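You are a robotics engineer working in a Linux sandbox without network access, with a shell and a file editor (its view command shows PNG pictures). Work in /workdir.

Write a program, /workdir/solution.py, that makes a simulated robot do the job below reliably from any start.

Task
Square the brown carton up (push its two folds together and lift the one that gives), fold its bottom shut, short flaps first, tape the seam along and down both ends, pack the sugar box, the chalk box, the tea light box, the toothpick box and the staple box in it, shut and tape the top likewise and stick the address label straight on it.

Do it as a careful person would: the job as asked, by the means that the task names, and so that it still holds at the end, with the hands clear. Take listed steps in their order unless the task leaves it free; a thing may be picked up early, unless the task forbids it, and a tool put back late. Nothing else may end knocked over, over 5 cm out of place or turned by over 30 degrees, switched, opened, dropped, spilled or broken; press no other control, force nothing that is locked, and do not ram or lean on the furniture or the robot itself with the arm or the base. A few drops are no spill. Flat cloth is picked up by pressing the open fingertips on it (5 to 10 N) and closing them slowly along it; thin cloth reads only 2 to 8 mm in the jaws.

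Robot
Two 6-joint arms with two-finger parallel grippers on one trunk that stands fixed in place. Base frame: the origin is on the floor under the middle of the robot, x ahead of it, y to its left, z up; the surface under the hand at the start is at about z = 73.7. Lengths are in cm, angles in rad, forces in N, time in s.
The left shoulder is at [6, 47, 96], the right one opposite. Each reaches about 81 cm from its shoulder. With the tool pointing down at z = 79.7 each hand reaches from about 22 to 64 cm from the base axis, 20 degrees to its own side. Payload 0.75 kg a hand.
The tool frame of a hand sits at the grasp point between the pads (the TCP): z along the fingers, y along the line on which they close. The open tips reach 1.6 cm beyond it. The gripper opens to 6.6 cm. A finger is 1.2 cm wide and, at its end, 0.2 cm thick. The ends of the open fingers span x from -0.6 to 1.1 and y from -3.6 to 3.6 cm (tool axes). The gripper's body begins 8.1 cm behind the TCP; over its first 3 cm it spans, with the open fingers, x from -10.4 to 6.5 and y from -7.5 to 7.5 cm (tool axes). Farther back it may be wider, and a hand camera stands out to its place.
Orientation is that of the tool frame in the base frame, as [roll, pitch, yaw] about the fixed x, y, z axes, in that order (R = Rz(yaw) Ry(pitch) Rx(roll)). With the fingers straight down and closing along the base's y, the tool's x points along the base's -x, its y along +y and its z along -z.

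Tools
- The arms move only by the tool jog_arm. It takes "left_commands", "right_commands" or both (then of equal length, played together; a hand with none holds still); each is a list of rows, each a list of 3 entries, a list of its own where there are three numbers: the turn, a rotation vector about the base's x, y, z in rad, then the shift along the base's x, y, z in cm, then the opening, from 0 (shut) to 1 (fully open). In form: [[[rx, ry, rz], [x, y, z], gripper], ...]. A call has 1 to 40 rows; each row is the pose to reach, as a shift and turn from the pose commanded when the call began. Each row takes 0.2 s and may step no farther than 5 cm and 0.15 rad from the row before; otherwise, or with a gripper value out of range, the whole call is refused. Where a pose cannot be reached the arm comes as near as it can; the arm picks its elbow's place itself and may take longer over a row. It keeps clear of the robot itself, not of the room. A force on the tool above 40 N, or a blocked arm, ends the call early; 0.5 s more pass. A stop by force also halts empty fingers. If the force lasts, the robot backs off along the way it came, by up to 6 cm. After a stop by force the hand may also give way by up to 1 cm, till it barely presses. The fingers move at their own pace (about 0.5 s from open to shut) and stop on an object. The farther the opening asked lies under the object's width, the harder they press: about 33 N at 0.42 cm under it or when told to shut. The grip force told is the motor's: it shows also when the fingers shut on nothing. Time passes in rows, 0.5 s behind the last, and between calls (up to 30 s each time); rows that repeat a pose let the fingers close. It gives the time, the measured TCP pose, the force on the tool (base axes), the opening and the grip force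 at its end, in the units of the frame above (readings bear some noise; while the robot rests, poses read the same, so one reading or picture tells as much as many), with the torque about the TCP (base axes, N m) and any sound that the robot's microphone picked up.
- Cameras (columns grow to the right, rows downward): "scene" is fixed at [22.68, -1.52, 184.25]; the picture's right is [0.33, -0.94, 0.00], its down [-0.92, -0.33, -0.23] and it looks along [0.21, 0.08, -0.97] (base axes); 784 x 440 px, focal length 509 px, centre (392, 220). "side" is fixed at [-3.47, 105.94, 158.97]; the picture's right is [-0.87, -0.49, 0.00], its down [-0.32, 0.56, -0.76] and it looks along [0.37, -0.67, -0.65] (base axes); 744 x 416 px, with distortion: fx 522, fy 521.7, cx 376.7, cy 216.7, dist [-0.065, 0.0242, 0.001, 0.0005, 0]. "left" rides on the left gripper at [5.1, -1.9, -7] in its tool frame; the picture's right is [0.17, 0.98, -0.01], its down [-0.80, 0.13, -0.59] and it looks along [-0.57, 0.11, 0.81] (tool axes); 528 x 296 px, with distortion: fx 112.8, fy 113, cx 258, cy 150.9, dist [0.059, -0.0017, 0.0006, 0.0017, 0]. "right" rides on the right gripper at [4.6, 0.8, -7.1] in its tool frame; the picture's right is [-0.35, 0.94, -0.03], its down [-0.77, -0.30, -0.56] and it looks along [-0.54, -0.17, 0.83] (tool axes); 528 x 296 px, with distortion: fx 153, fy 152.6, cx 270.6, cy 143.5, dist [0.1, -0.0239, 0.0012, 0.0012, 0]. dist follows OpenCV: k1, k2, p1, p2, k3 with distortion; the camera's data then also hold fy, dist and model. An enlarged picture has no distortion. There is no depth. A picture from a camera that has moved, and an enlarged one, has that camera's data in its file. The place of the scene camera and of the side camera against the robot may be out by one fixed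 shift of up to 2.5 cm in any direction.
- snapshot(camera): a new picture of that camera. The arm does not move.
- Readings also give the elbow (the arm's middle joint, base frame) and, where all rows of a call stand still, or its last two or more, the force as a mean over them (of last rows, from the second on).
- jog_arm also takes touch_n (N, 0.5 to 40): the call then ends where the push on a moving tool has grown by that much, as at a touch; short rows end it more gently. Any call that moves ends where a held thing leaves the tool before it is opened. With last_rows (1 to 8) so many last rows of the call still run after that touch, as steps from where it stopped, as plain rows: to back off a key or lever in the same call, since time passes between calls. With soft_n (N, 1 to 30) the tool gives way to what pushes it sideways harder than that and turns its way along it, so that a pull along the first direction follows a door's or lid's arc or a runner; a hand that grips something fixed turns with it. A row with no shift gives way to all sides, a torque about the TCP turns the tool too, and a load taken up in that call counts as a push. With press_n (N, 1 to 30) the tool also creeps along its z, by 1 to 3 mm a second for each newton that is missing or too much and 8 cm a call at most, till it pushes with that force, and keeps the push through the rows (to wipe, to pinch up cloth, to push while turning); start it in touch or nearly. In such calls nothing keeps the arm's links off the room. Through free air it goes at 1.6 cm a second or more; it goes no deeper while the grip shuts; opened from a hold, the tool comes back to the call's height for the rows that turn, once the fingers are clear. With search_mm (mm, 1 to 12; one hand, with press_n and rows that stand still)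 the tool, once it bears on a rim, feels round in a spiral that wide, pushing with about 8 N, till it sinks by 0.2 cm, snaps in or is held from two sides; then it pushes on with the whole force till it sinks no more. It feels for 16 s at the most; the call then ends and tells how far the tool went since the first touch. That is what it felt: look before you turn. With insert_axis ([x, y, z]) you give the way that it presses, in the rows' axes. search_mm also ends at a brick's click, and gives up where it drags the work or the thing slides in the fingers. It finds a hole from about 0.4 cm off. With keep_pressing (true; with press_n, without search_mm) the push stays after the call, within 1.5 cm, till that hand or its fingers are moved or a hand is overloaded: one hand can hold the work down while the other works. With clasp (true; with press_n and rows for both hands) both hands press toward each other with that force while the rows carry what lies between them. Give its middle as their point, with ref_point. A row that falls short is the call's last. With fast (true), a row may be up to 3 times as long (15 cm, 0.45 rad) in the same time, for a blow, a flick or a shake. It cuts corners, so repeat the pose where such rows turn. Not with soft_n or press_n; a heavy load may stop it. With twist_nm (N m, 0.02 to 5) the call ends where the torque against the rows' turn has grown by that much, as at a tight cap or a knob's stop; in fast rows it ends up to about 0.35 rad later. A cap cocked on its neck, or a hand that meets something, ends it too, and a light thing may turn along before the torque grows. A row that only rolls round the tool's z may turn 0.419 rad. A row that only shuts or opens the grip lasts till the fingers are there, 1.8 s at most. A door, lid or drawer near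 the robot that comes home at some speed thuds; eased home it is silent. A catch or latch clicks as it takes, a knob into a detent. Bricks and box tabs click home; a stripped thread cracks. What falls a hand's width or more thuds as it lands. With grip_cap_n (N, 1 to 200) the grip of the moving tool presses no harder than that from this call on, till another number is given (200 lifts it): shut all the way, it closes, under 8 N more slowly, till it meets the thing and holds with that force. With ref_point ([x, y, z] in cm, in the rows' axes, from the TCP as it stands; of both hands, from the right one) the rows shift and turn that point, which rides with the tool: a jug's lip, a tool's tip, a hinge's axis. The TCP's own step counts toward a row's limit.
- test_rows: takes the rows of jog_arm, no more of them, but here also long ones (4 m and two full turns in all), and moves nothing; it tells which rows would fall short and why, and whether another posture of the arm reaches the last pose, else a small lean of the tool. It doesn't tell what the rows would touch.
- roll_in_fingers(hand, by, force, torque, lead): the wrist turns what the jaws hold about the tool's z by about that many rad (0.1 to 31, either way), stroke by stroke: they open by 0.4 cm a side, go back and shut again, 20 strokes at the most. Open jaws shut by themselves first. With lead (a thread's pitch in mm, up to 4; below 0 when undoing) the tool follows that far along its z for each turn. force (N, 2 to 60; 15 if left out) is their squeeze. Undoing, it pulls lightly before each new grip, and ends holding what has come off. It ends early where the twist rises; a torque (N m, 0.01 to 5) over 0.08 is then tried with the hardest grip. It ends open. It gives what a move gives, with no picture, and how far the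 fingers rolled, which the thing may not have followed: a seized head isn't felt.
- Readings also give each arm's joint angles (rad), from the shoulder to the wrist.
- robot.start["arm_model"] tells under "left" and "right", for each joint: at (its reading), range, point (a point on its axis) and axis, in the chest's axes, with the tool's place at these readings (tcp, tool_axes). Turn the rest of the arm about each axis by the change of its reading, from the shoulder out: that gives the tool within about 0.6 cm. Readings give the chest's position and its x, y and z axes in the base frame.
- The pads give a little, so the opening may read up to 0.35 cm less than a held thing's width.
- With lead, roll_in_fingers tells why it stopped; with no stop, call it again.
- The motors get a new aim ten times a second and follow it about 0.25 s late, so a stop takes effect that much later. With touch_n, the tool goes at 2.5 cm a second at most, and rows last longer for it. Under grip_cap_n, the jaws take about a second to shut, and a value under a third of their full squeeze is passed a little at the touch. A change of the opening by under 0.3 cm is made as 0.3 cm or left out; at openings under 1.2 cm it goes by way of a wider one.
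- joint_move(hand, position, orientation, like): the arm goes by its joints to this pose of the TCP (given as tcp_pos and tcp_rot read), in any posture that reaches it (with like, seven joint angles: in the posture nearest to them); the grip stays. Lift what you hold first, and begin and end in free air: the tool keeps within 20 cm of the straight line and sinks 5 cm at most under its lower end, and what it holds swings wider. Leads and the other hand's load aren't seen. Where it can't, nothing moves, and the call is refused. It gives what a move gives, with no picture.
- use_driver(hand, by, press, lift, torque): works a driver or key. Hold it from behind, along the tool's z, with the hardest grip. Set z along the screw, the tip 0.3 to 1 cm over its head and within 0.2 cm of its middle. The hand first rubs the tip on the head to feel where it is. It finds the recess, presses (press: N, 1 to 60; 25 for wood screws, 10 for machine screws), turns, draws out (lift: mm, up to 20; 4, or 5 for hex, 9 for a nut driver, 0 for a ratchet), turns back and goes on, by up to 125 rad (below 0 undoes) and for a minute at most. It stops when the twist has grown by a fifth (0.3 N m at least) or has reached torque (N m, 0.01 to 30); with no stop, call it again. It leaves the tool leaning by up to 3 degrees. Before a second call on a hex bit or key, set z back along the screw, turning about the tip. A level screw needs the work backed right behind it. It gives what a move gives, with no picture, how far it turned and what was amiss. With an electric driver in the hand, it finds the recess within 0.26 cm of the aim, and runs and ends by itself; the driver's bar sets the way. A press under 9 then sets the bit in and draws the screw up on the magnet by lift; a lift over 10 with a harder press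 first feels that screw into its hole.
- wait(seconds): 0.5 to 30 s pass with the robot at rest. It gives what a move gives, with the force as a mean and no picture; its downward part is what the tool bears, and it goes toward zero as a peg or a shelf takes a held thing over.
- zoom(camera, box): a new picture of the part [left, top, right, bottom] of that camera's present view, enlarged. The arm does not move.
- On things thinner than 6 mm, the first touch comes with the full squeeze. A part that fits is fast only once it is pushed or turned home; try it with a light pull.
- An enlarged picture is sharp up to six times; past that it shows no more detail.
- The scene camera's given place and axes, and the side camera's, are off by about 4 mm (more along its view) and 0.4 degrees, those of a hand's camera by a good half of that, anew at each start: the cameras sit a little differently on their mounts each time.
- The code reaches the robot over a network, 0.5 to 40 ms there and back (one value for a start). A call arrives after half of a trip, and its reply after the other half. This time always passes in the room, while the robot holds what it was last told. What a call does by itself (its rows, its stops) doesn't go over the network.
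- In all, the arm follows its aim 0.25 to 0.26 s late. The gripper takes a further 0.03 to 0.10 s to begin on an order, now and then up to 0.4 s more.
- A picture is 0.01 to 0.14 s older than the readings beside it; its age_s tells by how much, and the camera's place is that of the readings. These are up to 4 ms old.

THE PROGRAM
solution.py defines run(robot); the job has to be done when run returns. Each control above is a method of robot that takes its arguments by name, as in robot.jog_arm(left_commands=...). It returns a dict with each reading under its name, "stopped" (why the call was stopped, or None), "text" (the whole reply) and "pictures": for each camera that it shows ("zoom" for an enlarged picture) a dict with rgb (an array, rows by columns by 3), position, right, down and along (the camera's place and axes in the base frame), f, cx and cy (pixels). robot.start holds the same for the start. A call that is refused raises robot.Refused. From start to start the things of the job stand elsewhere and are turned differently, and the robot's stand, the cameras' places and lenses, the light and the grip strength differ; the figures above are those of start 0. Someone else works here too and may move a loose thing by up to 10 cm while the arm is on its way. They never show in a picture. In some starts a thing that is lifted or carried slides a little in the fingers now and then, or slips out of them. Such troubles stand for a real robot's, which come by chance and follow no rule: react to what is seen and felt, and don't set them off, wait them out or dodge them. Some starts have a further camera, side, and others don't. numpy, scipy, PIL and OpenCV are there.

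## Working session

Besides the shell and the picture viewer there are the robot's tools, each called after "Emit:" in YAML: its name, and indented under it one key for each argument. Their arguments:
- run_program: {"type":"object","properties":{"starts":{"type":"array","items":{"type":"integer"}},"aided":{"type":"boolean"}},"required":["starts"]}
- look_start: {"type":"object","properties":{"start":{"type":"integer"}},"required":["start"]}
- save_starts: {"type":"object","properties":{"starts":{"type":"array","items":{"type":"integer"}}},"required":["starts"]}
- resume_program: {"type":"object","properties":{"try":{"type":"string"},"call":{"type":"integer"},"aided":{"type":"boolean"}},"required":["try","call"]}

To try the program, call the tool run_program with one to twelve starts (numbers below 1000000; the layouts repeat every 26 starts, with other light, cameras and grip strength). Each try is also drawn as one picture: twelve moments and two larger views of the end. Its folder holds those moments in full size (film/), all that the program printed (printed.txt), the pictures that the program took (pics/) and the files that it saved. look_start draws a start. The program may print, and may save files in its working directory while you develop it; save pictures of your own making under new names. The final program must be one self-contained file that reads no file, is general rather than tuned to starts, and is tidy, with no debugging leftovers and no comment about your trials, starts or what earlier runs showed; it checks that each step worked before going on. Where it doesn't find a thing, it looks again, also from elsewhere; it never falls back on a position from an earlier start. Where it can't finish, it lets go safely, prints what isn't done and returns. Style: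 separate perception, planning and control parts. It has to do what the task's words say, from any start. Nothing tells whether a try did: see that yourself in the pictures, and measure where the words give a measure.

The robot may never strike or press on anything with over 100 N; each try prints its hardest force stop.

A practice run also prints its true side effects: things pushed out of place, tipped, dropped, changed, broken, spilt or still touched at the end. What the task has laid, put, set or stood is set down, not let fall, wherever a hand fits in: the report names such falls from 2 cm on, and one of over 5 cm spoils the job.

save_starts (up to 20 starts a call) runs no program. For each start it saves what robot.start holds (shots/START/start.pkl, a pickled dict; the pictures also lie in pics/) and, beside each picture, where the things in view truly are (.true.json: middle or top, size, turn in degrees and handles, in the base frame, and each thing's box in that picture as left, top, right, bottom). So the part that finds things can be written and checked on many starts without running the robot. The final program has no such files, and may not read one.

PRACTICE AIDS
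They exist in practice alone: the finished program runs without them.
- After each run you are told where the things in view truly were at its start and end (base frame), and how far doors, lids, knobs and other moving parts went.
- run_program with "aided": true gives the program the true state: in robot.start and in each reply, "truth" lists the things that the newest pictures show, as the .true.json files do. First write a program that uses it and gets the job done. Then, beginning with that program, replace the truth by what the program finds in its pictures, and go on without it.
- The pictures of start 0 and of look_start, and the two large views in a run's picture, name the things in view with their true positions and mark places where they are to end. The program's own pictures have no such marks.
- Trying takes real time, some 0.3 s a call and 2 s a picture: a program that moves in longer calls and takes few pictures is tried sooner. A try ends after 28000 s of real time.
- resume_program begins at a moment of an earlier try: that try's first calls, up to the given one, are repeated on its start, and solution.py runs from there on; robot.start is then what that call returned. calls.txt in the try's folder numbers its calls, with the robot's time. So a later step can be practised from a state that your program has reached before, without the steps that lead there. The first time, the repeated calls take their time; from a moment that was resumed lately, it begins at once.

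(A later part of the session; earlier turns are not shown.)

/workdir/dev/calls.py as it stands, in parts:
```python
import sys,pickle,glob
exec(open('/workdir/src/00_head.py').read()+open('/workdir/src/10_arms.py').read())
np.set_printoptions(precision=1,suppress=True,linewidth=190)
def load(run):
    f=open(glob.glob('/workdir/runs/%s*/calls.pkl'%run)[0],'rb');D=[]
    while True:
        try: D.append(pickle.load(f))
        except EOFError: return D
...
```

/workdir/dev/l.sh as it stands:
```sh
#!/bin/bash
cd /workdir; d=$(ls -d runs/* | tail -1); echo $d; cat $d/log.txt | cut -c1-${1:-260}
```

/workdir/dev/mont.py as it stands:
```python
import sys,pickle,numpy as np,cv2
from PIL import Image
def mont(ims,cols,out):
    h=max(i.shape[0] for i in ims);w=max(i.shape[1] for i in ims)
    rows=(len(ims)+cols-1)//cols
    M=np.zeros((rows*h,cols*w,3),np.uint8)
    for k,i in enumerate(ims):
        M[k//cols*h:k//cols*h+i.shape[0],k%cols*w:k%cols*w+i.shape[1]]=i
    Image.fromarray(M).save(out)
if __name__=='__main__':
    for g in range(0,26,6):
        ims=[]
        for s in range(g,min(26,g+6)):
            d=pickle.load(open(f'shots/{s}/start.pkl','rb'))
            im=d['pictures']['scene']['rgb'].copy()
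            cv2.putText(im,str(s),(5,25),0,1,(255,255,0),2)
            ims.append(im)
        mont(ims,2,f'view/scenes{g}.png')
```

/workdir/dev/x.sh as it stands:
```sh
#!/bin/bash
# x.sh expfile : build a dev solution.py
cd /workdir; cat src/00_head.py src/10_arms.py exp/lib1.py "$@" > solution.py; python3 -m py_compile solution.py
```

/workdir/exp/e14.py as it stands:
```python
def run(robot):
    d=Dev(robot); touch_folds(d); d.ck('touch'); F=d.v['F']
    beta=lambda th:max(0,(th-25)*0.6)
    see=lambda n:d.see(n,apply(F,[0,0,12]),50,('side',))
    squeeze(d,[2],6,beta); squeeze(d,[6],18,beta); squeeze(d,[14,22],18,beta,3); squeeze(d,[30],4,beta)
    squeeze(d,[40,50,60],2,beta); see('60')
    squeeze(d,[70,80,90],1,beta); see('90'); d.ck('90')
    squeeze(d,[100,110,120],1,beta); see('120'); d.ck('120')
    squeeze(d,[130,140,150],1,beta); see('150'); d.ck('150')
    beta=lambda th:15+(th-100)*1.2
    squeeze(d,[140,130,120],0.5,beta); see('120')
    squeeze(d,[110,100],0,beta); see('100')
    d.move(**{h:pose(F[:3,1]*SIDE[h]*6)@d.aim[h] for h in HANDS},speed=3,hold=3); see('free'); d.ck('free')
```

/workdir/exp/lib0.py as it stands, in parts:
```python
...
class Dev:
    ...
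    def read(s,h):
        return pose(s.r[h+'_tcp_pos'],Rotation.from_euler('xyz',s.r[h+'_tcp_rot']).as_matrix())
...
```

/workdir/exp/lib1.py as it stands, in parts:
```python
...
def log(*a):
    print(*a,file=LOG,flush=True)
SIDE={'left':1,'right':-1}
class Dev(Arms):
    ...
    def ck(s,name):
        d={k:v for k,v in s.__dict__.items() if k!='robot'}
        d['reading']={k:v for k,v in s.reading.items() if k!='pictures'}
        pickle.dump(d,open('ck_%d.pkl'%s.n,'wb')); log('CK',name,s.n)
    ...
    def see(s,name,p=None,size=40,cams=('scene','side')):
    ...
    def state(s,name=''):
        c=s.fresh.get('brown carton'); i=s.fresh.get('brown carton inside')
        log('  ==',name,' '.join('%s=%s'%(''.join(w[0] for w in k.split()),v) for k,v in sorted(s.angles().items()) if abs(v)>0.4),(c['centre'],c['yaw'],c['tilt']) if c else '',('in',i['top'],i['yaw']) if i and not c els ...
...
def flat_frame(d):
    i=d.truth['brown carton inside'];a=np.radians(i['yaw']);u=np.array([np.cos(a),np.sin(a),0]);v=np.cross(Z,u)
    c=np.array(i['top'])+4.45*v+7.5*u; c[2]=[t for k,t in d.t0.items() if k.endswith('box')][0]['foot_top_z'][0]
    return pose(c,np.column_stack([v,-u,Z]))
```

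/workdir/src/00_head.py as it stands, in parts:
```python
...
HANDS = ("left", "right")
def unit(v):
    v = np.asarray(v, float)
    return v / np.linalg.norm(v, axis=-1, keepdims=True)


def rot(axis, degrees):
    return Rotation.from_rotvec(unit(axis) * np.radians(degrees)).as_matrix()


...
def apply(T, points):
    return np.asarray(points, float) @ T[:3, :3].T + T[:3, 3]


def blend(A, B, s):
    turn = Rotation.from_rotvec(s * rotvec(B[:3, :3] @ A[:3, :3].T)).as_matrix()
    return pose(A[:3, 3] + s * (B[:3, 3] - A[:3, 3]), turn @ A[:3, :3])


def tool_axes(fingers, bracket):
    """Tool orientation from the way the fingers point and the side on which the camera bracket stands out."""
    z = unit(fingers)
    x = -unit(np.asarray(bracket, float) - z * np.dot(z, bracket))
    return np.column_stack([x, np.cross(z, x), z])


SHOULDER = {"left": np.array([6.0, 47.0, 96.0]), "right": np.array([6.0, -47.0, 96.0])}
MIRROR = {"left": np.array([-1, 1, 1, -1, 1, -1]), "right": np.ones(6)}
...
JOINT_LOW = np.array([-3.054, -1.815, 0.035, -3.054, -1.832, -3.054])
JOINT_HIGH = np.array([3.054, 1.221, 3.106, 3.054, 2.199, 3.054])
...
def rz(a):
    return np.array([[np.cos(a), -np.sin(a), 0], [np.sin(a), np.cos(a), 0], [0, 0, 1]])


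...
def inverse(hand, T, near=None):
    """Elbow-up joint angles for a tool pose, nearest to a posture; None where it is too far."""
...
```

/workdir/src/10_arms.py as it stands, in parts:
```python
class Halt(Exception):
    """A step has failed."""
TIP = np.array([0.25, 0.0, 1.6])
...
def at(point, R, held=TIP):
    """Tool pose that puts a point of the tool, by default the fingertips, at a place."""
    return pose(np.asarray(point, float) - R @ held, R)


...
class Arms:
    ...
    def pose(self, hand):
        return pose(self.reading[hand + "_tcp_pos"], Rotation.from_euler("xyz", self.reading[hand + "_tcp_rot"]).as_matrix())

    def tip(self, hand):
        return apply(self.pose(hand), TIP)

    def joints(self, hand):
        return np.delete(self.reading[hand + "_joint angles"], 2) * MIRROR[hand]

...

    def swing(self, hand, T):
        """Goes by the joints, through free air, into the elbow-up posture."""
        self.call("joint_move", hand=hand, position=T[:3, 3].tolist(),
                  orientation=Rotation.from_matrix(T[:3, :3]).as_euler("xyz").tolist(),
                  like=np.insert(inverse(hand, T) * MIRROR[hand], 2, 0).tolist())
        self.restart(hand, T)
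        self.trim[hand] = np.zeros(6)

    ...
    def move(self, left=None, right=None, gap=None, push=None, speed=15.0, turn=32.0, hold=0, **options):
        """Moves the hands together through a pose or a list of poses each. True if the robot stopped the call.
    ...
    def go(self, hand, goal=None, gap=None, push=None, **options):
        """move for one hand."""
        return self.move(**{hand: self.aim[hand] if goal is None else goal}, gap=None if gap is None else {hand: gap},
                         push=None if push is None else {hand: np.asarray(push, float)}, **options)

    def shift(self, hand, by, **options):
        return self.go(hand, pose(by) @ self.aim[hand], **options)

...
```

View /workdir/view/a.png

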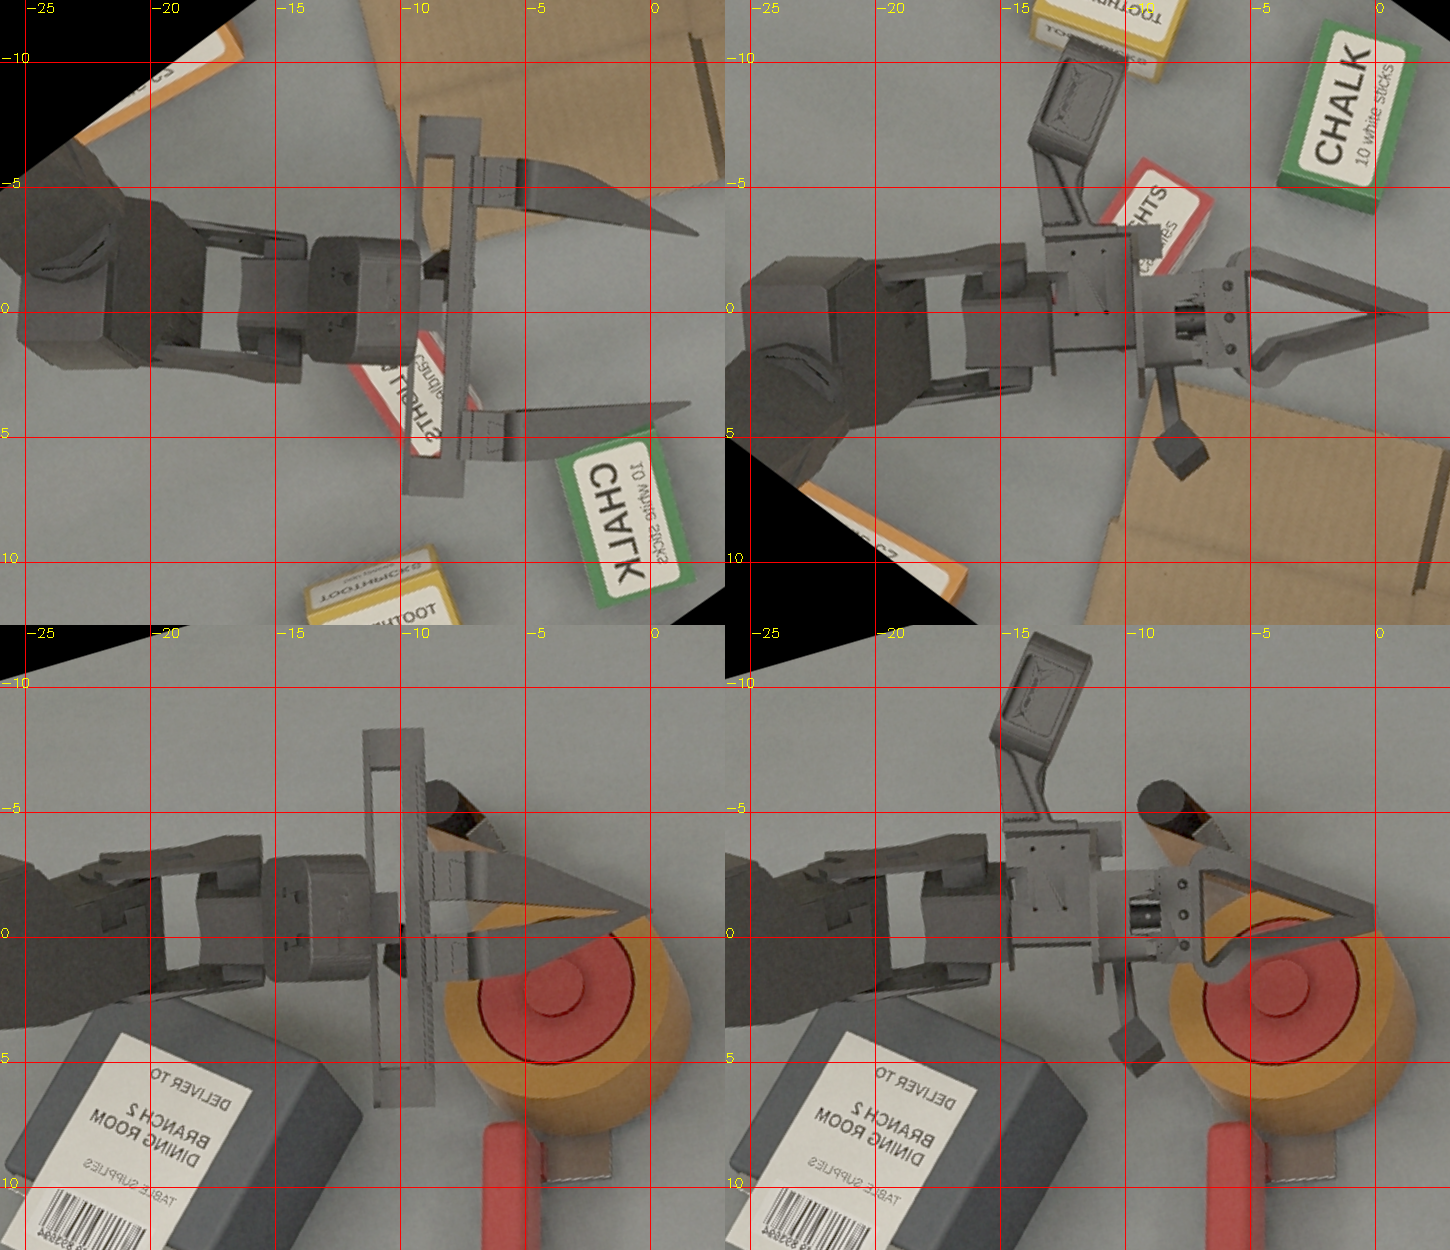

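```bash
cd /workdir
cat > dev/layouts.py <<'E'
import json,glob,numpy as np,cv2,sys
sys.path.insert(0,'/workdir/dev')
from mont import mont
def truth(k):
    T={}
    for f in glob.glob('/workdir/shots/%d/pics/*.true.json'%k):
        d=json.load(open(f)); d=d if isinstance(d,list) else d['things']
        T.update({t['name']:t for t in d})
    return T
if __name__=='__main__':
  ims=[]
  for k in range(26):
    T=truth(k);im=np.full((200,400,3),255,np.uint8)
    px=lambda p:np.c_[(62-np.array(p)[:,1])*3,(80-np.array(p)[:,0])*3].astype(np.int32)
    def rect(c,s,yaw,col):
        a=np.radians(yaw);R=np.array([[np.cos(a),-np.sin(a)],[np.sin(a),np.cos(a)]])
        cv2.polylines(im,[px(np.array([[-.5,-.5],[.5,-.5],[.5,.5],[-.5,.5]])*s@R.T+c[:2])],True,col,1)
    for x in (20,40,60): cv2.polylines(im,[px([[x,62],[x,-72]])],False,(220,220,220))
    cv2.polylines(im,[px([[15,0],[80,0]])],False,(220,220,220))
    for n,t in T.items():
        if n.endswith('box'): rect(t['centre'],t['size'][:2],t['yaw'],(0,120,0))
        if n=='address label': rect(t['centre'],t['size'][:2],t['yaw'],(0,0,0))
        if n=='red tape gun':
            a=np.radians(t['yaw']);e=np.array([np.cos(a),np.sin(a)]);nn=np.array([-e[1],e[0]]);h=np.array(t['handles'][0][:2])
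            rect(h,[12,2.2],t['yaw'],(255,0,0));cv2.circle(im,tuple(px([h+14.1*e+2.75*nn])[0]),16,(255,0,0));cv2.circle(im,tuple(px([h+23.55*e-3.35*nn])[0]),4,(255,0,0))
        if n=='brown carton inside':
            a=np.radians(t['yaw']);u=np.array([np.cos(a),np.sin(a)]);v=np.array([-u[1],u[0]]);rect(np.array(t['top'][:2])+4.45*v+7.5*u,[36,25.3],t['yaw'],(160,100,0))
    cv2.putText(im,str(k),(3,16),0,.6,(0,0,255));im[-1]=0;im[:,-1]=0;ims.append(im)
  mont(ims,4,'/workdir/view/a.png')
E
python3 dev/layouts.py
```

```text
(no output)
```

View /workdir/view/a.png

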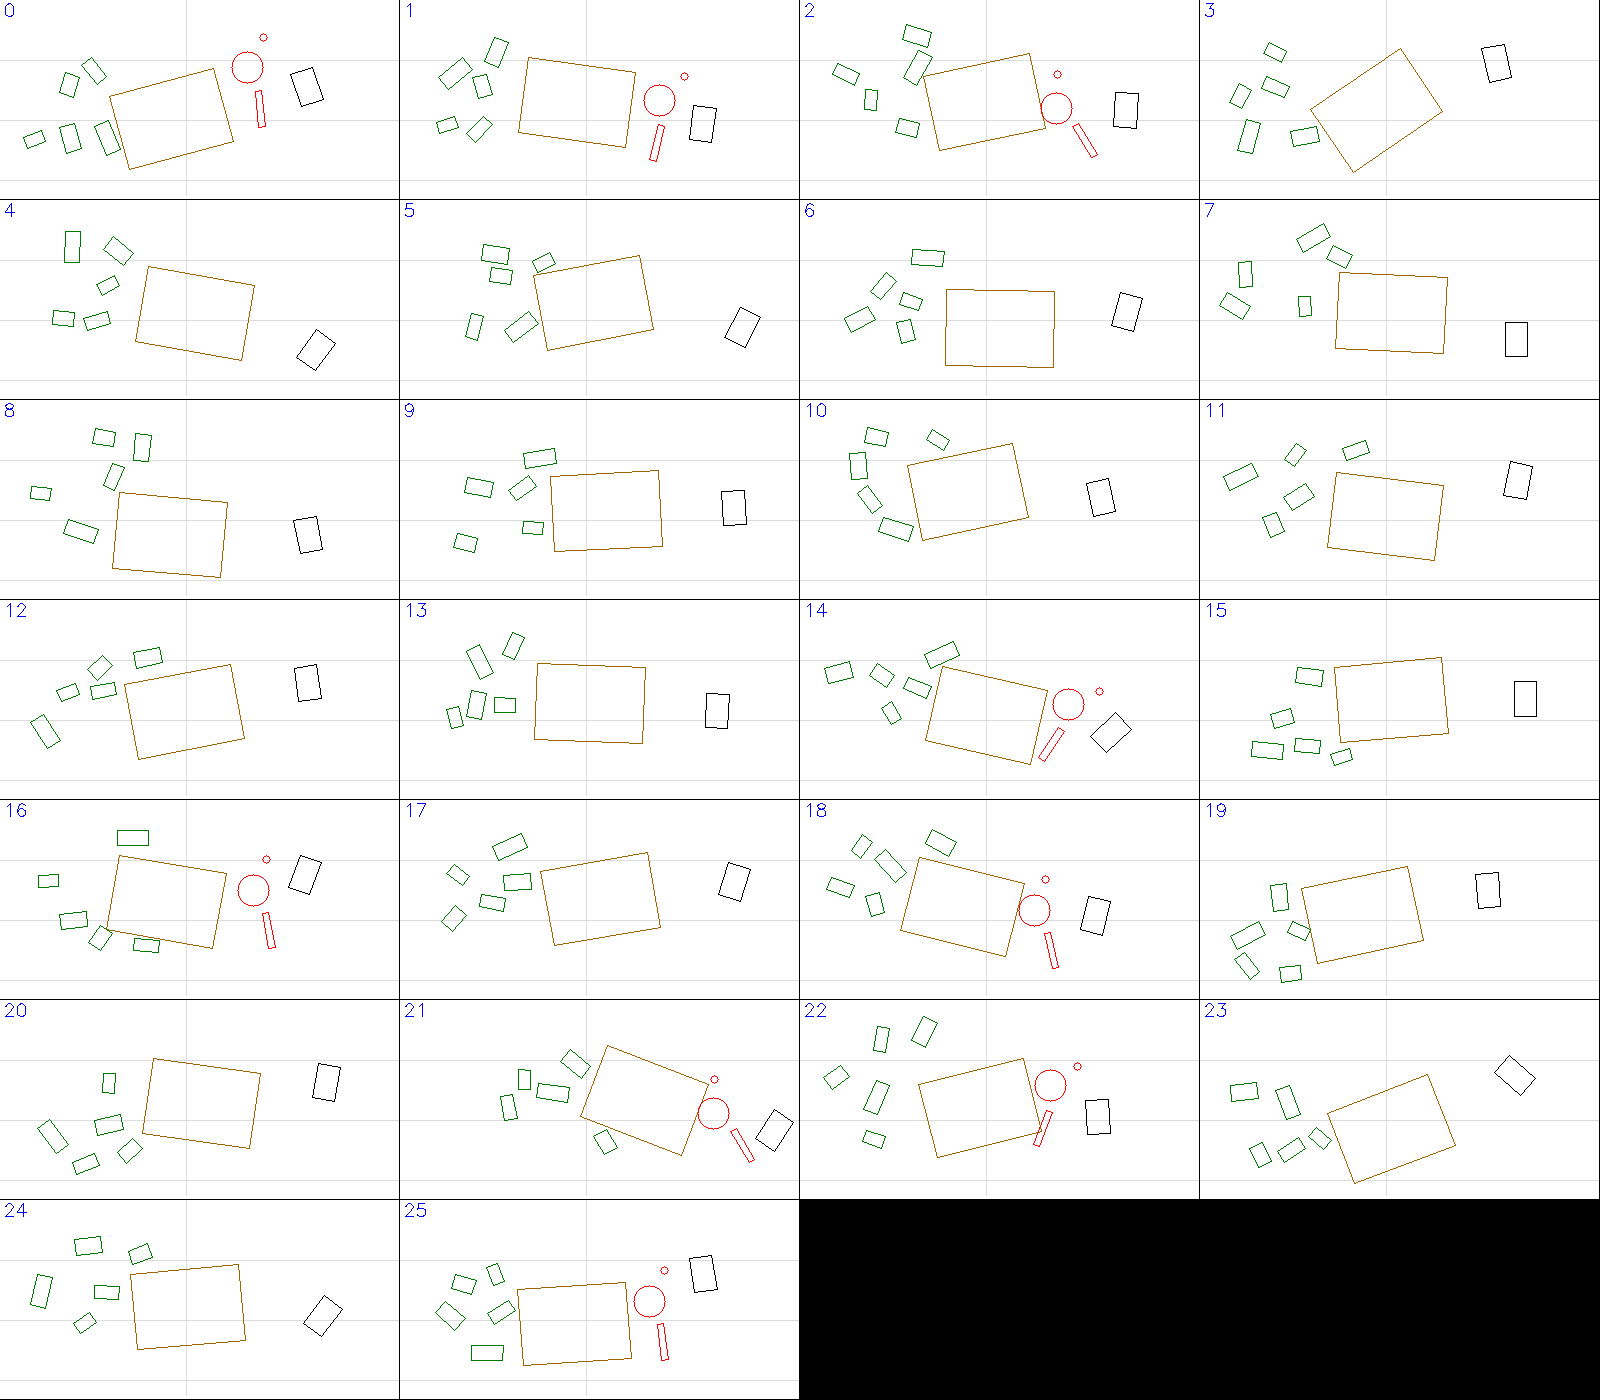

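```bash
cd /workdir
cat > exp/sq.py <<'E'
cs=lambda th:np.cos(np.radians(th)); sn=lambda th:np.sin(np.radians(th))
OFF={'left':TIP,'right':TIP+[0,-3.3,0]}
def ctip(d,h): return apply(d.pose(h),OFF[h])
def waist(d,h,cm):
    S=SHOULDER[h]; a=-SIDE[h]*cm/(d.tip(h)[0]-S[0])
    return pose(S,rz(a))@pose(-S)@d.aim[h]
def touch_folds(d,zr=0.85):
    F=d.v['F']=flat_frame(d); Fy=F[:3,1]
    H=lambda h,y,z:F@at([0 if h=='left' else 1.8,y,z],rot(X,-27 if h=='left' else 15)@tool_axes(-Z,X),OFF[h])
    for h in ('right','left'): d.swing(h,H(h,SIDE[h]*18.9,10))
    d.move(**{h:H(h,SIDE[h]*18.9,0.6) for h in HANDS},gap={'left':0},hold=1)
    z0={}
    for _ in range(8):
        todo=[h for h in HANDS if h not in z0]
        if not todo: break
        d.move(**{h:pose(-0.35*Z)@d.aim[h] for h in todo})
        for h in todo:
            if d.reading[h+'_force'][2]>7: z0[h]=ctip(d,h)[2]
    log('z0',{h:z-F[2,3] for h,z in z0.items()})
    want=z0['right']+zr
    d.move(H('left',18.9,z0['left']-F[2,3]-0.2),H('right',-18.9,want-F[2,3]-0.35),speed=2)
    for _ in range(10):
        e=want-ctip(d,'right')[2]
        if e<0.06: break
        d.shift('right',Z*max(0.1,0.7*e))
    d.drag['right']*=0
    d.go('right',waist(d,'right',2.6),speed=2)
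    log('heights',{h:ctip(d,h)[2]-z0[h] for h in HANDS})
    d.v['A']={h:at(ctip(d,h),H(h,0,0)[:3,:3],OFF[h]) for h in HANDS}
def folds(d,th,be):
    F=d.v['F'];A=d.v['A'];Fy=F[:3,1];o={}
    for h,(y,z) in (('left',(21*cs(be)-21,21*sn(be)-0.15)),('right',(15-15*cs(th-be),15*sn(th-be)-0.52))):
        t=np.clip(3.5*z-3,0,48) if h=='left' else be+np.clip(z-4,0,5)
        o[h]=at(apply(A[h],OFF[h])+Fy*y+Z*z,rot(F[:3,0],-SIDE[h]*t)@A[h][:3,:3],OFF[h])
    return o
def squeeze(d,ths,f,beta,speed=4):
    P=[folds(d,th,beta(th)) for th in ths]; u=unit(apply(P[-1]['right'],OFF['right'])-apply(P[-1]['left'],TIP))
    d.move(**{h:[p[h] for p in P] for h in HANDS},push={'left':u*f,'right':-u*f},speed=speed); d.state('%d'%ths[-1])
E
sed -i "s/    squeeze(d,\[40,50,60\]/    if d.truth['brown carton left wall']['now']<10: return\n&/" exp/e14.py
dev/x.sh exp/sq.py exp/e14.py
```

```text
(no output)
```

Emit:
run_program:
  starts: [8]
  aided: true

```text
start 8: the program ran to its end; ended at 40 s after 29 calls; force stops 0; side effects: none; picture: runs/021_start8/film.png
truly, at the start (base frame, cm): brown carton middle [35.6, 12.9, 73.4], turned -95.0 degrees; sugar box middle [36.2, 35.0, 75.0], turned 71.0 degrees; brown carton inside top [31.1, 13.2, 81.0], turned -95.0 degrees; chalk box middle [64.1, 14.6, 74.3], turned -6.0 degrees; tea light box middle [54.4, 24.1, 74.9], turned -22.0 degrees; toothpick box middle [67.4, 27.3, 74.9], turned 80.0 degrees; staple box middle [48.9, 48.4, 74.5], turned 83.0 degrees; address label middle [35.0, -40.8, 80.7], turned -79.0 degrees; brown carton back bottom flap middle [25.5, -1.4, 74.3], turned to 0.0 degrees (shut 90.0, open 0.0); brown carton back wall middle [34.4, -2.1, 74.3], turned to 178.0 degrees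 (shut 90.0, open 0.0); brown carton front bottom flap middle [26.7, 13.6, 73.4], turned to 0.0 degrees (shut 90.0, open 0.0); brown carton back top flap middle [43.3, -2.8, 74.3], turned to 0.0 degrees (shut 90.0, open 0.0); brown carton left bottom flap middle [27.3, 16.5, 74.0], turned to 0.0 degrees (shut 90.0, open 0.0); brown carton left wall middle [35.8, 15.9, 74.0], turned to 2.0 degrees (shut 90.0, open 0.0); brown carton front top flap middle [44.4, 12.2, 73.4], turned to 0.0 degrees (shut 90.0, open 0.0); brown carton left top flap middle [44.3, 15.2, 74.0], turned to 0.0 degrees (shut 90.0, open 0.0)
truly, at the end (base frame, cm): brown carton middle [36.2, 14.1, 73.4], turned -98.0 degrees; sugar box middle [36.2, 35.0, 75.0], turned 71.0 degrees; brown carton inside top [31.8, 14.7, 81.0], turned -98.0 degrees; chalk box middle [64.1, 14.6, 74.3], turned -6.0 degrees; tea light box middle [54.4, 24.1, 74.9], turned -22.0 degrees; toothpick box middle [67.4, 27.3, 74.9], turned 80.0 degrees; staple box middle [48.9, 48.4, 74.5], turned 83.0 degrees; address label middle [35.0, -40.8, 80.7], turned -79.0 degrees; brown carton left wall middle [37.6, 23.9, 81.0], turned to 84.3 degrees (shut 90.0, open 0.0); brown carton left bottom flap middle [29.2, 25.1, 81.0], turned to 0.0 degrees (shut 90.0, open 0.0); brown carton left top flap middle [46.0, 22.7, 81.0], turned to 0.0 degrees (shut 90.0, open 0.0); brown carton right wall middle [34.5, 2.7, 81.0], turned to 84.3 degrees (shut 90.0, open 0.0); brown carton right bottom flap middle [26.1, 4.0, 81.0], turned to -0.0 degrees (shut 90.0, open 0.0); brown carton right top flap middle [42.9, 1.5, 81.0], turned to -0.0 degrees (shut 90.0, open 0.0); brown carton back wall middle [36.0, 12.6, 88.7], turned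 to 95.7 degrees (shut 90.0, open 0.0); brown carton back bottom flap middle [27.2, 13.9, 88.7], turned to 0.1 degrees (shut 90.0, open 0.0)
truly, parts that move: brown carton back bottom flap turns from 90 (shut) to 0 (open) degrees: 0 at the start, 0 to 0.1 on the way, 0.1 at the end; brown carton back wall turns from 90 (shut) to 0 (open) degrees: 178 at the start, 45 to 178 on the way, 95.7 at the end; brown carton front bottom flap turns from 90 (shut) to 0 (open) degrees: 0 at the start, 0 to 0 on the way, 0 at the end; brown carton back top flap turns from 90 (shut) to 0 (open) degrees: 0 at the start, 0 to 0.1 on the way, 0.1 at the end; brown carton left bottom flap turns from 90 (shut) to 0 (open) degrees: 0 at the start, 0 to 0 on the way, 0 at the end; brown carton left wall turns from 90 (shut) to 0 (open) degrees: 2 at the start, 2 to 135 on the way, 84.3 at the end; brown carton front top flap turns from 90 (shut) to 0 (open) degrees: 0 at the start, 0 to 0.1 on the way, 0 at the end; brown carton left top flap turns from 90 (shut) to 0 (open) degrees: 0 at the start, 0 to 0 on the way, 0 at the end
```

```bash
cd /workdir && dev/l.sh | uniq; dev/v.py c=4 s=0.7 g=0.6 'v*'
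```

```text
runs/021_start8
#3 l [36.3 24.4 73.9] e [-0.2   0.26  0.06] 0.3 F [-3  2  2] o 0.0
#3 r [ 35.2 -10.6  75. ] e [-0.06 -0.1   0.34] 0.3 F [0 0 1] o 6.6
#4 l [36.6 24.3 73.5] e [0.03 0.18 0.05] 0.3 F [-2  2  2] o 0.0
#4 r [ 35.2 -10.6  74.6] e [-0.07 -0.11  0.28] 0.3 F [1 2 2] o 6.6
#5 l [36.5 24.4 73.2] e [0.01 0.19 0.13] 0.1 F [-5  4  8] o 0.0
#5 r [ 35.2 -10.6  74.1] e [-0.07 -0.17  0.11] 0.2 F [-1 -1  2] o 6.6
#6 r [ 35.2 -10.6  74. ] e [-0.08 -0.16  0.42] 0.3 F [-3 -4  9] o 6.6
z0 {'left': np.float64(0.033698539956958484), 'right': np.float64(-0.027730771354811168)}
#7 l [36.5 24.4 73.2] e [0.01 0.19 0.2 ] 0.1 F [-6  6 10] o 0.0
#7 r [ 35.3 -10.8  74.5] e [-0.05 -0.3  -0.01] 0.7 F [ 2  2 -2] o 6.6
#8 r [ 35.3 -10.7  74.8] e [-0.   -0.26 -0.  ] 0.6 F [ 3  2 -4] o 6.6
#9 r [ 35.2 -10.7  74.8] e [-0.08 -0.27 -0.08] 0.5 F [ 1  2 -4] o 6.6
#10 r [ 35.2 -10.7  74.9] e [-0.07 -0.25 -0.05] 0.4 F [ 2  2 -4] o 6.6
#11 r [31.8 -8.1 74.9] e [-0.19 -0.13 -0.09] 0.4 F [ 1  1 -2] o 6.6
heights {'left': np.float64(0.0), 'right': np.float64(0.8526196512752477)}
CK touch 11
#12 l [36.4 24.1 73.3] e [-0.15 -0.3   0.18] 0.9 F [0 3 1] o 0.0
#12 r [31.5 -7.9 75.1] e [-0.57  0.28  0.19] 0.6 F [ 1  0 -3] o 6.6
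  == 2 bw=178.0 lw=2.0 ([35.9, 13.8, 73.4], -98.0, 0) 
#13 l [36.1 23.7 73.3] e [-0.42 -0.63  0.17] 2.0 F [ 3 12  0] o 0.0
#13 r [31.4 -8.1 75.8] e [-0.67 -0.01 -0.13] 0.6 F [ -2 -12  -5] o 6.6
  == 6 bw=178.0 lw=2.0 ([35.6, 13.5, 73.6], -98.0, 1) 
#14 l [36.3 23.9 73.3] e [-0.22 -0.43  0.18] 1.7 F [ 0 17  1] o 0.0
#14 r [32.1 -6.9 80.4] e [-0.03  0.24  0.32] 0.5 F [ -2 -16  -1] o 6.6
  == 22 bw=157.4 lw=22.6 ([35.9, 13.7, 73.4], -98.0, 0) 
#15 l [36.3 24.4 74.1] e [-0.21  0.1  -0.08] 0.6 F [ 3  1 -6] o 0.0
#15 r [32.  -6.7 81.3] e [-0.18 -0.1  -0.14] 0.5 F [ 3  1 -2] o 6.6
  == 30 bw=160.9 lw=19.1 ([35.8, 14.2, 74.4], -98.0, 4) 
#16 l [36.6 23.2 80.4] e [ 0.14  0.24 -0.2 ] 0.4 F [ 3  2 -5] o 0.0
#16 r [32.2 -5.7 84.9] e [-0.03 -0.15 -0.2 ] 0.5 F [ 3  1 -2] o 6.6
  == 60 bw=127.3 lw=52.7 ([36.1, 13.6, 77.1], -99.0, 18) 
#18 l [36.1 19.9 86.2] e [ 0.02  0.2  -0.11] 0.6 F [-2  3  1] o 0.0
#18 r [32.5 -4.3 87.9] e [ 0.15 -0.15 -0.08] 0.4 F [ 0 -1  2] o 6.6
  == 90 bw=94.7 lw=85.3 ([36.2, 11.8, 79.8], -98.0, 36) 
CK 90 19
#20 l [35.7 15.1 90.6] e [-0.    0.22 -0.11] 0.3 F [-1  2 -4] o 0.0
#20 r [32.6 -2.6 89.8] e [ 0.04 -0.21 -0.25] 0.5 F [ 0 -1  2] o 6.6
  == 120 bw=64.0 lw=116.0 ([36.3, 9.3, 82.0], -96.0, 54) 
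CK 120 21
#22 l [37.4 10.6 94. ] e [2.24 1.75 0.6 ] 3.4 F [ 0 12  3] o 0.0
#22 r [33.7 -1.5 90.1] e [ 1.02 -0.99 -1.17] 2.7 F [ -4 -14  -3] o 6.6
  == 150 bw=45.0 lw=135.0 ([37.9, 8.1, 83.9], -107.0, 74) 
CK 150 23
#24 l [36.2 19.7 86.3] e [ 0.05 -0.    0.04] 0.2 F [1 0 2] o 0.0
#24 r [33.1  3.  91.2] e [0.07 0.04 0.03] 0.2 F [ 1  0 -4] o 6.6
  == 120 bw=62.0 lw=118.0 ([36.0, 11.7, 79.9], -100.0, 37) 
#26 l [36.5 23.6 78.8] e [ 0.02 -0.05  0.26] 0.4 F [-2  0  0] o 0.0
#26 r [33.4  5.  90.6] e [ 0.21 -0.02  0.25] 0.7 F [-3 -5  0] o 6.58
  == 100 bw=81.3 lw=98.7 ([36.1, 13.6, 76.0], -98.0, 15) 
#28 l [37.  29.5 78.7] e [ 0.04 -0.1   0.14] 0.3 F [ 3 -1 -4] o 0.0
#28 r [32.6 -1.1 90.3] e [-0.   -0.12 -0.03] 0.3 F [ 4  5 -1] o 6.6
  == free bw=95.7 lw=84.3 ([36.2, 14.1, 73.4], -98.0, 0) 
CK free 29
/workdir/runs/021_start8 7
```

View /workdir/view/a.png

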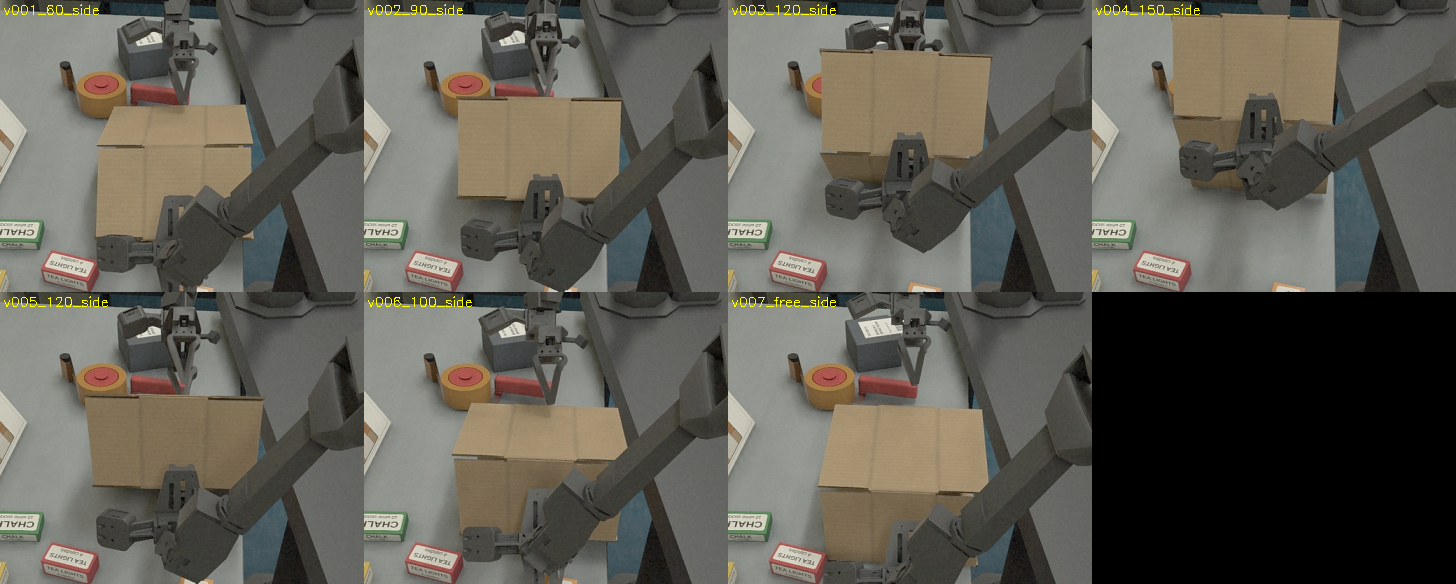

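```bash
cd /workdir
python3 - <<'E'
p='/workdir/src/00_head.py';s=open(p).read()
s+='''

def posture_margin(hand, poses, q):
    """The least room, in rad, that the joints keep from their limits and from a straight wrist along a path."""
    least = np.inf
    for T in poses:
        q = inverse(hand, T, q)
        if q is None:
            return -1.0
        least = min(least, np.min(q - JOINT_LOW), np.min(JOINT_HIGH - q), abs(q[4]) - 0.1, q[2] - 0.35)
    return least


def best_posture(hand, poses):
    """Of the two wrist postures at a path's start, the margin and joints of the one that follows it better."""
    q = inverse(hand, poses[0])
    if q is None:
        return -1.0, None
    flipped = (q * [1, 1, 1, 1, -1, 1] + [0, 0, 0, np.pi, 0, np.pi] + np.pi) % (2 * np.pi) - np.pi
    return max(((posture_margin(hand, poses, start), start) for start in (q, flipped)), key=lambda found: found[0])
'''
open(p,'w').write(s)
p='/workdir/src/10_arms.py';s=open(p).read()
s=s.replace('''    def swing(self, hand, T):
        """Goes by the joints, through free air, into the elbow-up posture."""
''','''    def swing(self, hand, T, then=()):
        """Goes by the joints, through free air, into the posture that best suits the poses to come."""
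        q = best_posture(hand, [T, *then])[1]
        if q is None:
            raise Halt(f"the {hand} hand cannot reach {T[:3, 3].round()}")
''').replace("np.insert(inverse(hand, T) * MIRROR","np.insert(q * MIRROR")
open(p,'w').write(s)
E
cat > exp/turn.py <<'E'
def clasp_turn(d,C0,C1,angle,half,grip,bracket,gap,N=5):
    """C0,C1 level frames on the table under the centre; half=(hx,hz) at start; grip=(x,z) rel. centre"""
    def body(s,lift):
        a=angle*s; B=blend(C0,C1,s)
        return B@pose([0,0,abs(half[0]*sn(a))+abs(half[1]*cs(a))+lift],rot(Y,a))
    G=lambda h,out:at([grip[0],SIDE[h]*(10.9+out),grip[1]],tool_axes(-SIDE[h]*Y,bracket))
    S=np.linspace(0,1,int(abs(angle)/10)+1)
    for h in HANDS:
        path=[body(0,8)@G(h,5),body(0,0)@G(h,3)]+[body(s,1.5)@G(h,0) for s in S]
        m=posture_margin(h,[blend(d.aim[h],path[0],s) for s in np.linspace(0,1,12)]+path,d.joints(h)); log(h,m,best_posture(h,path))
        if m<0.1: d.swing(h,path[0],path[1:])
    d.move(**{h:[body(0,8)@G(h,5),body(0,0)@G(h,3)] for h in HANDS},gap={h:gap for h in HANDS})
    d.move(**{h:body(0,0)@G(h,0) for h in HANDS},speed=4); d.state()
    d.move(push={h:-SIDE[h]*C0[:3,1]*N for h in HANDS}); d.see('clasp',C0[:3,3]+12*Z,50,('side',))
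    n=len(S)//2
    d.move(**{h:[body(s,1.5)@G(h,0) for s in S[:n]] for h in HANDS},speed=8); d.see('mid',C0[:3,3]+12*Z,50,('side',))
    d.move(**{h:[body(s,1.5)@G(h,0) for s in S[n:]] for h in HANDS},speed=8,push={h:-SIDE[h]*C1[:3,1]*N for h in HANDS}); d.state()
    d.move(**{h:body(1,0)@G(h,0) for h in HANDS},speed=3); d.see('down',C1[:3,3]+12*Z,50,('side',))
    d.move(push={h:np.zeros(3) for h in HANDS})
    d.move(**{h:body(1,0)@G(h,4) for h in HANDS},speed=5); d.see('stood',C1[:3,3]+12*Z,50)
E
cat > exp/e16.py <<'E'
def run(robot):
    d=Dev(robot,('021',29)); z=d.v['F'][2,3]
    c=d.truth['brown carton']
    C0=pose(c['centre'][:2]+[z],rot(Z,c['yaw']+90)); C1=d.v['C']=pose([40,2,z])
    clasp_turn(d,C0,C1,90,(12.65,7.9),(0,4.5),-X,3.5)
    d.ck('stood')
E
dev/x.sh exp/sq.py exp/turn.py exp/e16.py
```

```text
(no output)
```

Emit:
resume_program:
  try: "021_start8"
  call: 29
  aided: true

```text
start 8: the program ran to its end; ended at 59 s after 15 calls; force stops 0; side effects: none; picture: runs/022_start8/film.png
truly, at the start (base frame, cm): brown carton middle [35.6, 12.9, 73.4], turned -95.0 degrees; sugar box middle [36.2, 35.0, 75.0], turned 71.0 degrees; brown carton inside top [31.1, 13.2, 81.0], turned -95.0 degrees; chalk box middle [64.1, 14.6, 74.3], turned -6.0 degrees; tea light box middle [54.4, 24.1, 74.9], turned -22.0 degrees; toothpick box middle [67.4, 27.3, 74.9], turned 80.0 degrees; staple box middle [48.9, 48.4, 74.5], turned 83.0 degrees; address label middle [35.0, -40.8, 80.7], turned -79.0 degrees; brown carton back bottom flap middle [25.5, -1.4, 74.3], turned to 0.0 degrees (shut 90.0, open 0.0); brown carton back wall middle [34.4, -2.1, 74.3], turned to 178.0 degrees (shut 90.0, open 0.0); brown carton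 front bottom flap middle [26.7, 13.6, 73.4], turned to 0.0 degrees (shut 90.0, open 0.0); brown carton back top flap middle [43.3, -2.8, 74.3], turned to 0.0 degrees (shut 90.0, open 0.0); brown carton left bottom flap middle [27.3, 16.5, 74.0], turned to 0.0 degrees (shut 90.0, open 0.0); brown carton left wall middle [35.8, 15.9, 74.0], turned to 2.0 degrees (shut 90.0, open 0.0); brown carton front top flap middle [44.4, 12.2, 73.4], turned to 0.0 degrees (shut 90.0, open 0.0); brown carton left top flap middle [44.3, 15.2, 74.0], turned to 0.0 degrees (shut 90.0, open 0.0)
truly, at the end (base frame, cm): brown carton middle [42.6, 3.4, 73.4], turned -88.0 degrees; sugar box middle [41.3, 32.0, 75.0], turned 73.0 degrees; brown carton inside top [38.1, 3.2, 81.0], turned -88.0 degrees; chalk box middle [64.1, 14.6, 74.3], turned -6.0 degrees; tea light box middle [54.4, 24.1, 74.9], turned -22.0 degrees; toothpick box middle [67.4, 27.3, 74.9], turned 80.0 degrees; staple box middle [48.9, 48.4, 74.5], turned 83.0 degrees; address label middle [35.0, -40.8, 80.7], turned -79.0 degrees; brown carton left wall middle [42.2, 13.2, 81.0], turned to 82.9 degrees (shut 90.0, open 0.0); brown carton right wall middle [43.0, -8.2, 81.0], turned to 82.9 degrees (shut 90.0, open 0.0); brown carton left top flap middle [50.7, 13.5, 81.0], turned to 0.0 degrees (shut 90.0, open 0.0); brown carton right top flap middle [51.5, -7.9, 81.0], turned to -0.0 degrees (shut 90.0, open 0.0); red tape gun middle [44.7, -23.9, 76.1], turned -18.0 degrees; brown carton left bottom flap middle [33.7, 12.8, 81.0], turned to 0.0 degrees (shut 90.0, open 0.0); brown carton right bottom flap middle [34.5, -8.5, 81.0], turned to -0.0 degrees (shut 90.0, open 0.0); brown carton back wall middle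 [42.6, 1.6, 88.6], turned to 97.1 degrees (shut 90.0, open 0.0)
truly, parts that move: brown carton back bottom flap turns from 90 (shut) to 0 (open) degrees: 0 at the start, 0 to 0.1 on the way, 0.1 at the end; brown carton back wall turns from 90 (shut) to 0 (open) degrees: 178 at the start, 45 to 178 on the way, 97.1 at the end; brown carton front bottom flap turns from 90 (shut) to 0 (open) degrees: 0 at the start, 0 to 0 on the way, 0 at the end; brown carton back top flap turns from 90 (shut) to 0 (open) degrees: 0 at the start, 0 to 0.1 on the way, 0.1 at the end; brown carton left bottom flap turns from 90 (shut) to 0 (open) degrees: 0 at the start, 0 to 0 on the way, 0 at the end; brown carton left wall turns from 90 (shut) to 0 (open) degrees: 2 at the start, 2 to 135 on the way, 82.9 at the end; brown carton front top flap turns from 90 (shut) to 0 (open) degrees: 0 at the start, 0 to 0.1 on the way, 0 at the end; brown carton left top flap turns from 90 (shut) to 0 (open) degrees: 0 at the start, 0 to 0 on the way, 0 at the end
```

```bash
cd /workdir && dev/l.sh | uniq; dev/v.py c=5 s=0.6 g=0.6 'v*'
```

```text
runs/022_start8
left -0.6019765644114758 (np.float64(0.1277149086558398), array([ 0.12,  0.51,  2.09,  1.79, -1.7 ,  1.04]))
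right -1.312615225924859 (np.float64(0.4265473188898663), array([ 0.77,  0.49,  2.12, -0.73, -1.16, -1.23]))
#32 l [38.2 27.9 85.7] e [0.04 0.02 0.1 ] 0.1 F [-3  0  2] o 3.51
#32 r [34.2  0.2 85.5] e [-0.03 -0.17 -0.06] 0.3 F [-1 -1  3] o 3.51
#33 l [37.8 25.1 85.5] e [ 0.08  0.17 -0.13] 0.2 F [ 3  0 -2] o 3.51
#33 r [34.7  3.3 85.5] e [ 0.02 -0.03 -0.09] 0.1 F [-3 -4  2] o 3.51
  ==  bw=93.1 lw=86.9 ([36.2, 14.2, 73.4], -98.0, 0) 
#34 l [37.3 24.4 85.3] e [-0.42 -0.51 -0.27] 1.1 F [ 3  2 -3] o 3.48
#34 r [34.3  3.6 85.5] e [-0.4   0.31 -0.09] 0.3 F [-1 -4  1] o 3.51
  == clasp bw=92.7 lw=87.3 ([36.1, 14.4, 73.4], -99.0, 0) 
#36 l [41.1 18.8 92.3] e [-0.56 -0.61 -0.04] 1.3 F [ 0  2 -4] o 3.51
#36 r [39.4 -1.9 92.4] e [-0.49  0.45  0.11] 0.8 F [ 0 -1 -4] o 3.51
  == mid bw=94.5 lw=85.5 ([41.6, 8.6, 79.8], -94.0, 11) 
#38 l [44.  12.2 87.4] e [-0.52 -0.66  0.01] 1.1 F [-3  3  2] o 3.51
#38 r [43.8 -8.2 87.4] e [-0.72  0.75  0.06] 1.1 F [-4 -2  2] o 3.51
  ==  bw=99.4 lw=80.6 ([42.9, 2.4, 75.0], -89.0, 7) 
#39 l [44.1 12.2 86.2] e [-0.39 -0.74  0.33] 1.1 F [-3  3  4] o 3.51
#39 r [44.1 -8.4 85.8] e [-0.45  0.55 -0.04] 1.0 F [-4 -4  1] o 3.51
  == down bw=97.6 lw=82.4 ([42.5, 2.6, 74.0], -89.0, 3) 
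#41 l [44.5 12.6 86. ] e [-0.01 -0.29  0.13] 0.4 F [-2  0  2] o 3.51
#41 r [44.6 -8.9 85.8] e [ 0.07  0.04 -0.01] 0.2 F [-2 -1  1] o 3.51
#42 l [44.6 17.  85.9] e [0.13 0.1  0.09] 0.3 F [ 4 -1 -5] o 3.51
#42 r [ 44.6 -13.1  85.8] e [ 0.07 -0.17 -0.01] 0.1 F [ 4  1 -4] o 3.51
  == stood bw=97.1 lw=82.9 ([42.6, 3.4, 73.4], -88.0, 0) 
CK stood 44
/workdir/runs/022_start8 5
```

View /workdir/view/a.png

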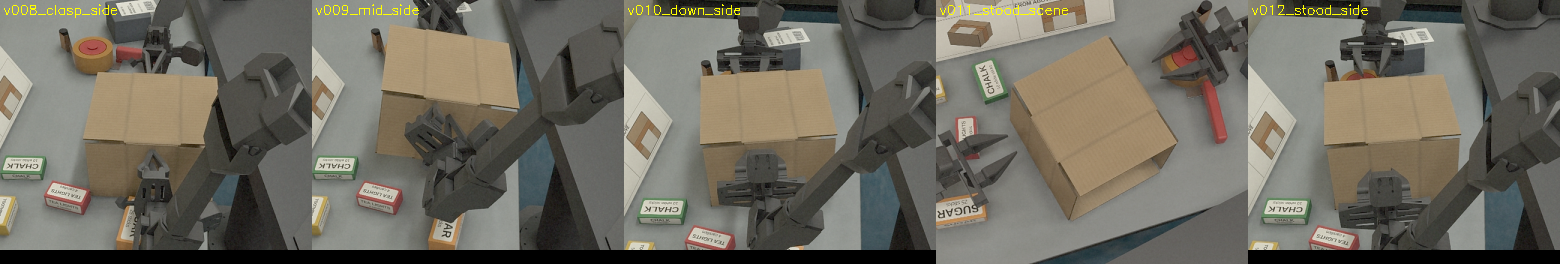

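```bash
cd /workdir
cat > exp/turn.py <<'E'
def hang(d,C0,C1,P0,P1,top,N=7,roll=0):
    G=lambda h,P,out,r=0:at([P[0],SIDE[h]*(10.9+out),P[1]],tool_axes([0,-SIDE[h]*cs(35),-sn(35)],Z)@rz(np.radians(-SIDE[h]*r)),TIP-[0.6,0,0])
    for h in HANDS:
        path=[C0@pose(3*Z)@G(h,P0,5),C0@G(h,P0,0,-roll/2),C1@G(h,(P1[0],top),0,roll/2)]
        m=posture_margin(h,[blend(d.aim[h],path[0],s) for s in np.linspace(0,1,12)]+path,d.joints(h)); log(h,m,best_posture(h,path))
        if m<0.05: d.swing(h,path[0],path[1:])
    d.move(**{h:[C0@pose(3*Z)@G(h,P0,5),C0@G(h,P0,2,-roll/2)] for h in HANDS},gap={h:0 for h in HANDS})
    d.move(**{h:C0@G(h,P0,-0.3,-roll/2) for h in HANDS},speed=4); d.state()
    d.move(push={h:-SIDE[h]*C0[:3,1]*N for h in HANDS}); d.see('clasp',C0[:3,3]+12*Z,50,('side',))
    d.move(**{h:blend(C0,C1,0.5)@G(h,(P0[0],top),-0.3,-roll/2) for h in HANDS},speed=6); d.see('mid',C0[:3,3]+12*Z,50,('side',))
    d.move(**{h:C1@G(h,(P1[0],top),-0.3,roll/2) for h in HANDS},speed=6,hold=4,push={h:-SIDE[h]*C1[:3,1]*N for h in HANDS}); d.see('up',C0[:3,3]+12*Z,50,('side',))
    d.move(**{h:C1@G(h,P1,-0.3) for h in HANDS},speed=3); d.state()
    d.move(push={h:np.zeros(3) for h in HANDS})
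    d.move(**{h:C1@G(h,P1,4) for h in HANDS},speed=5); d.see('stood',C1[:3,3]+12*Z,50)
E
cat > exp/e16.py <<'E'
def run(robot):
    d=Dev(robot,('021',29)); z=d.v['F'][2,3]
    c=d.truth['brown carton']
    C0=pose(c['centre'][:2]+[z],rot(Z,c['yaw']+90))@pose([0,-0.7,0]); C1=d.v['C']=pose([40,2,z])
    hang(d,C0,C1,(-3.7,7.9),(0,16.35),19.5)
    d.ck('stood')
E
dev/x.sh exp/sq.py exp/turn.py exp/e16.py
```

```text
(no output)
```

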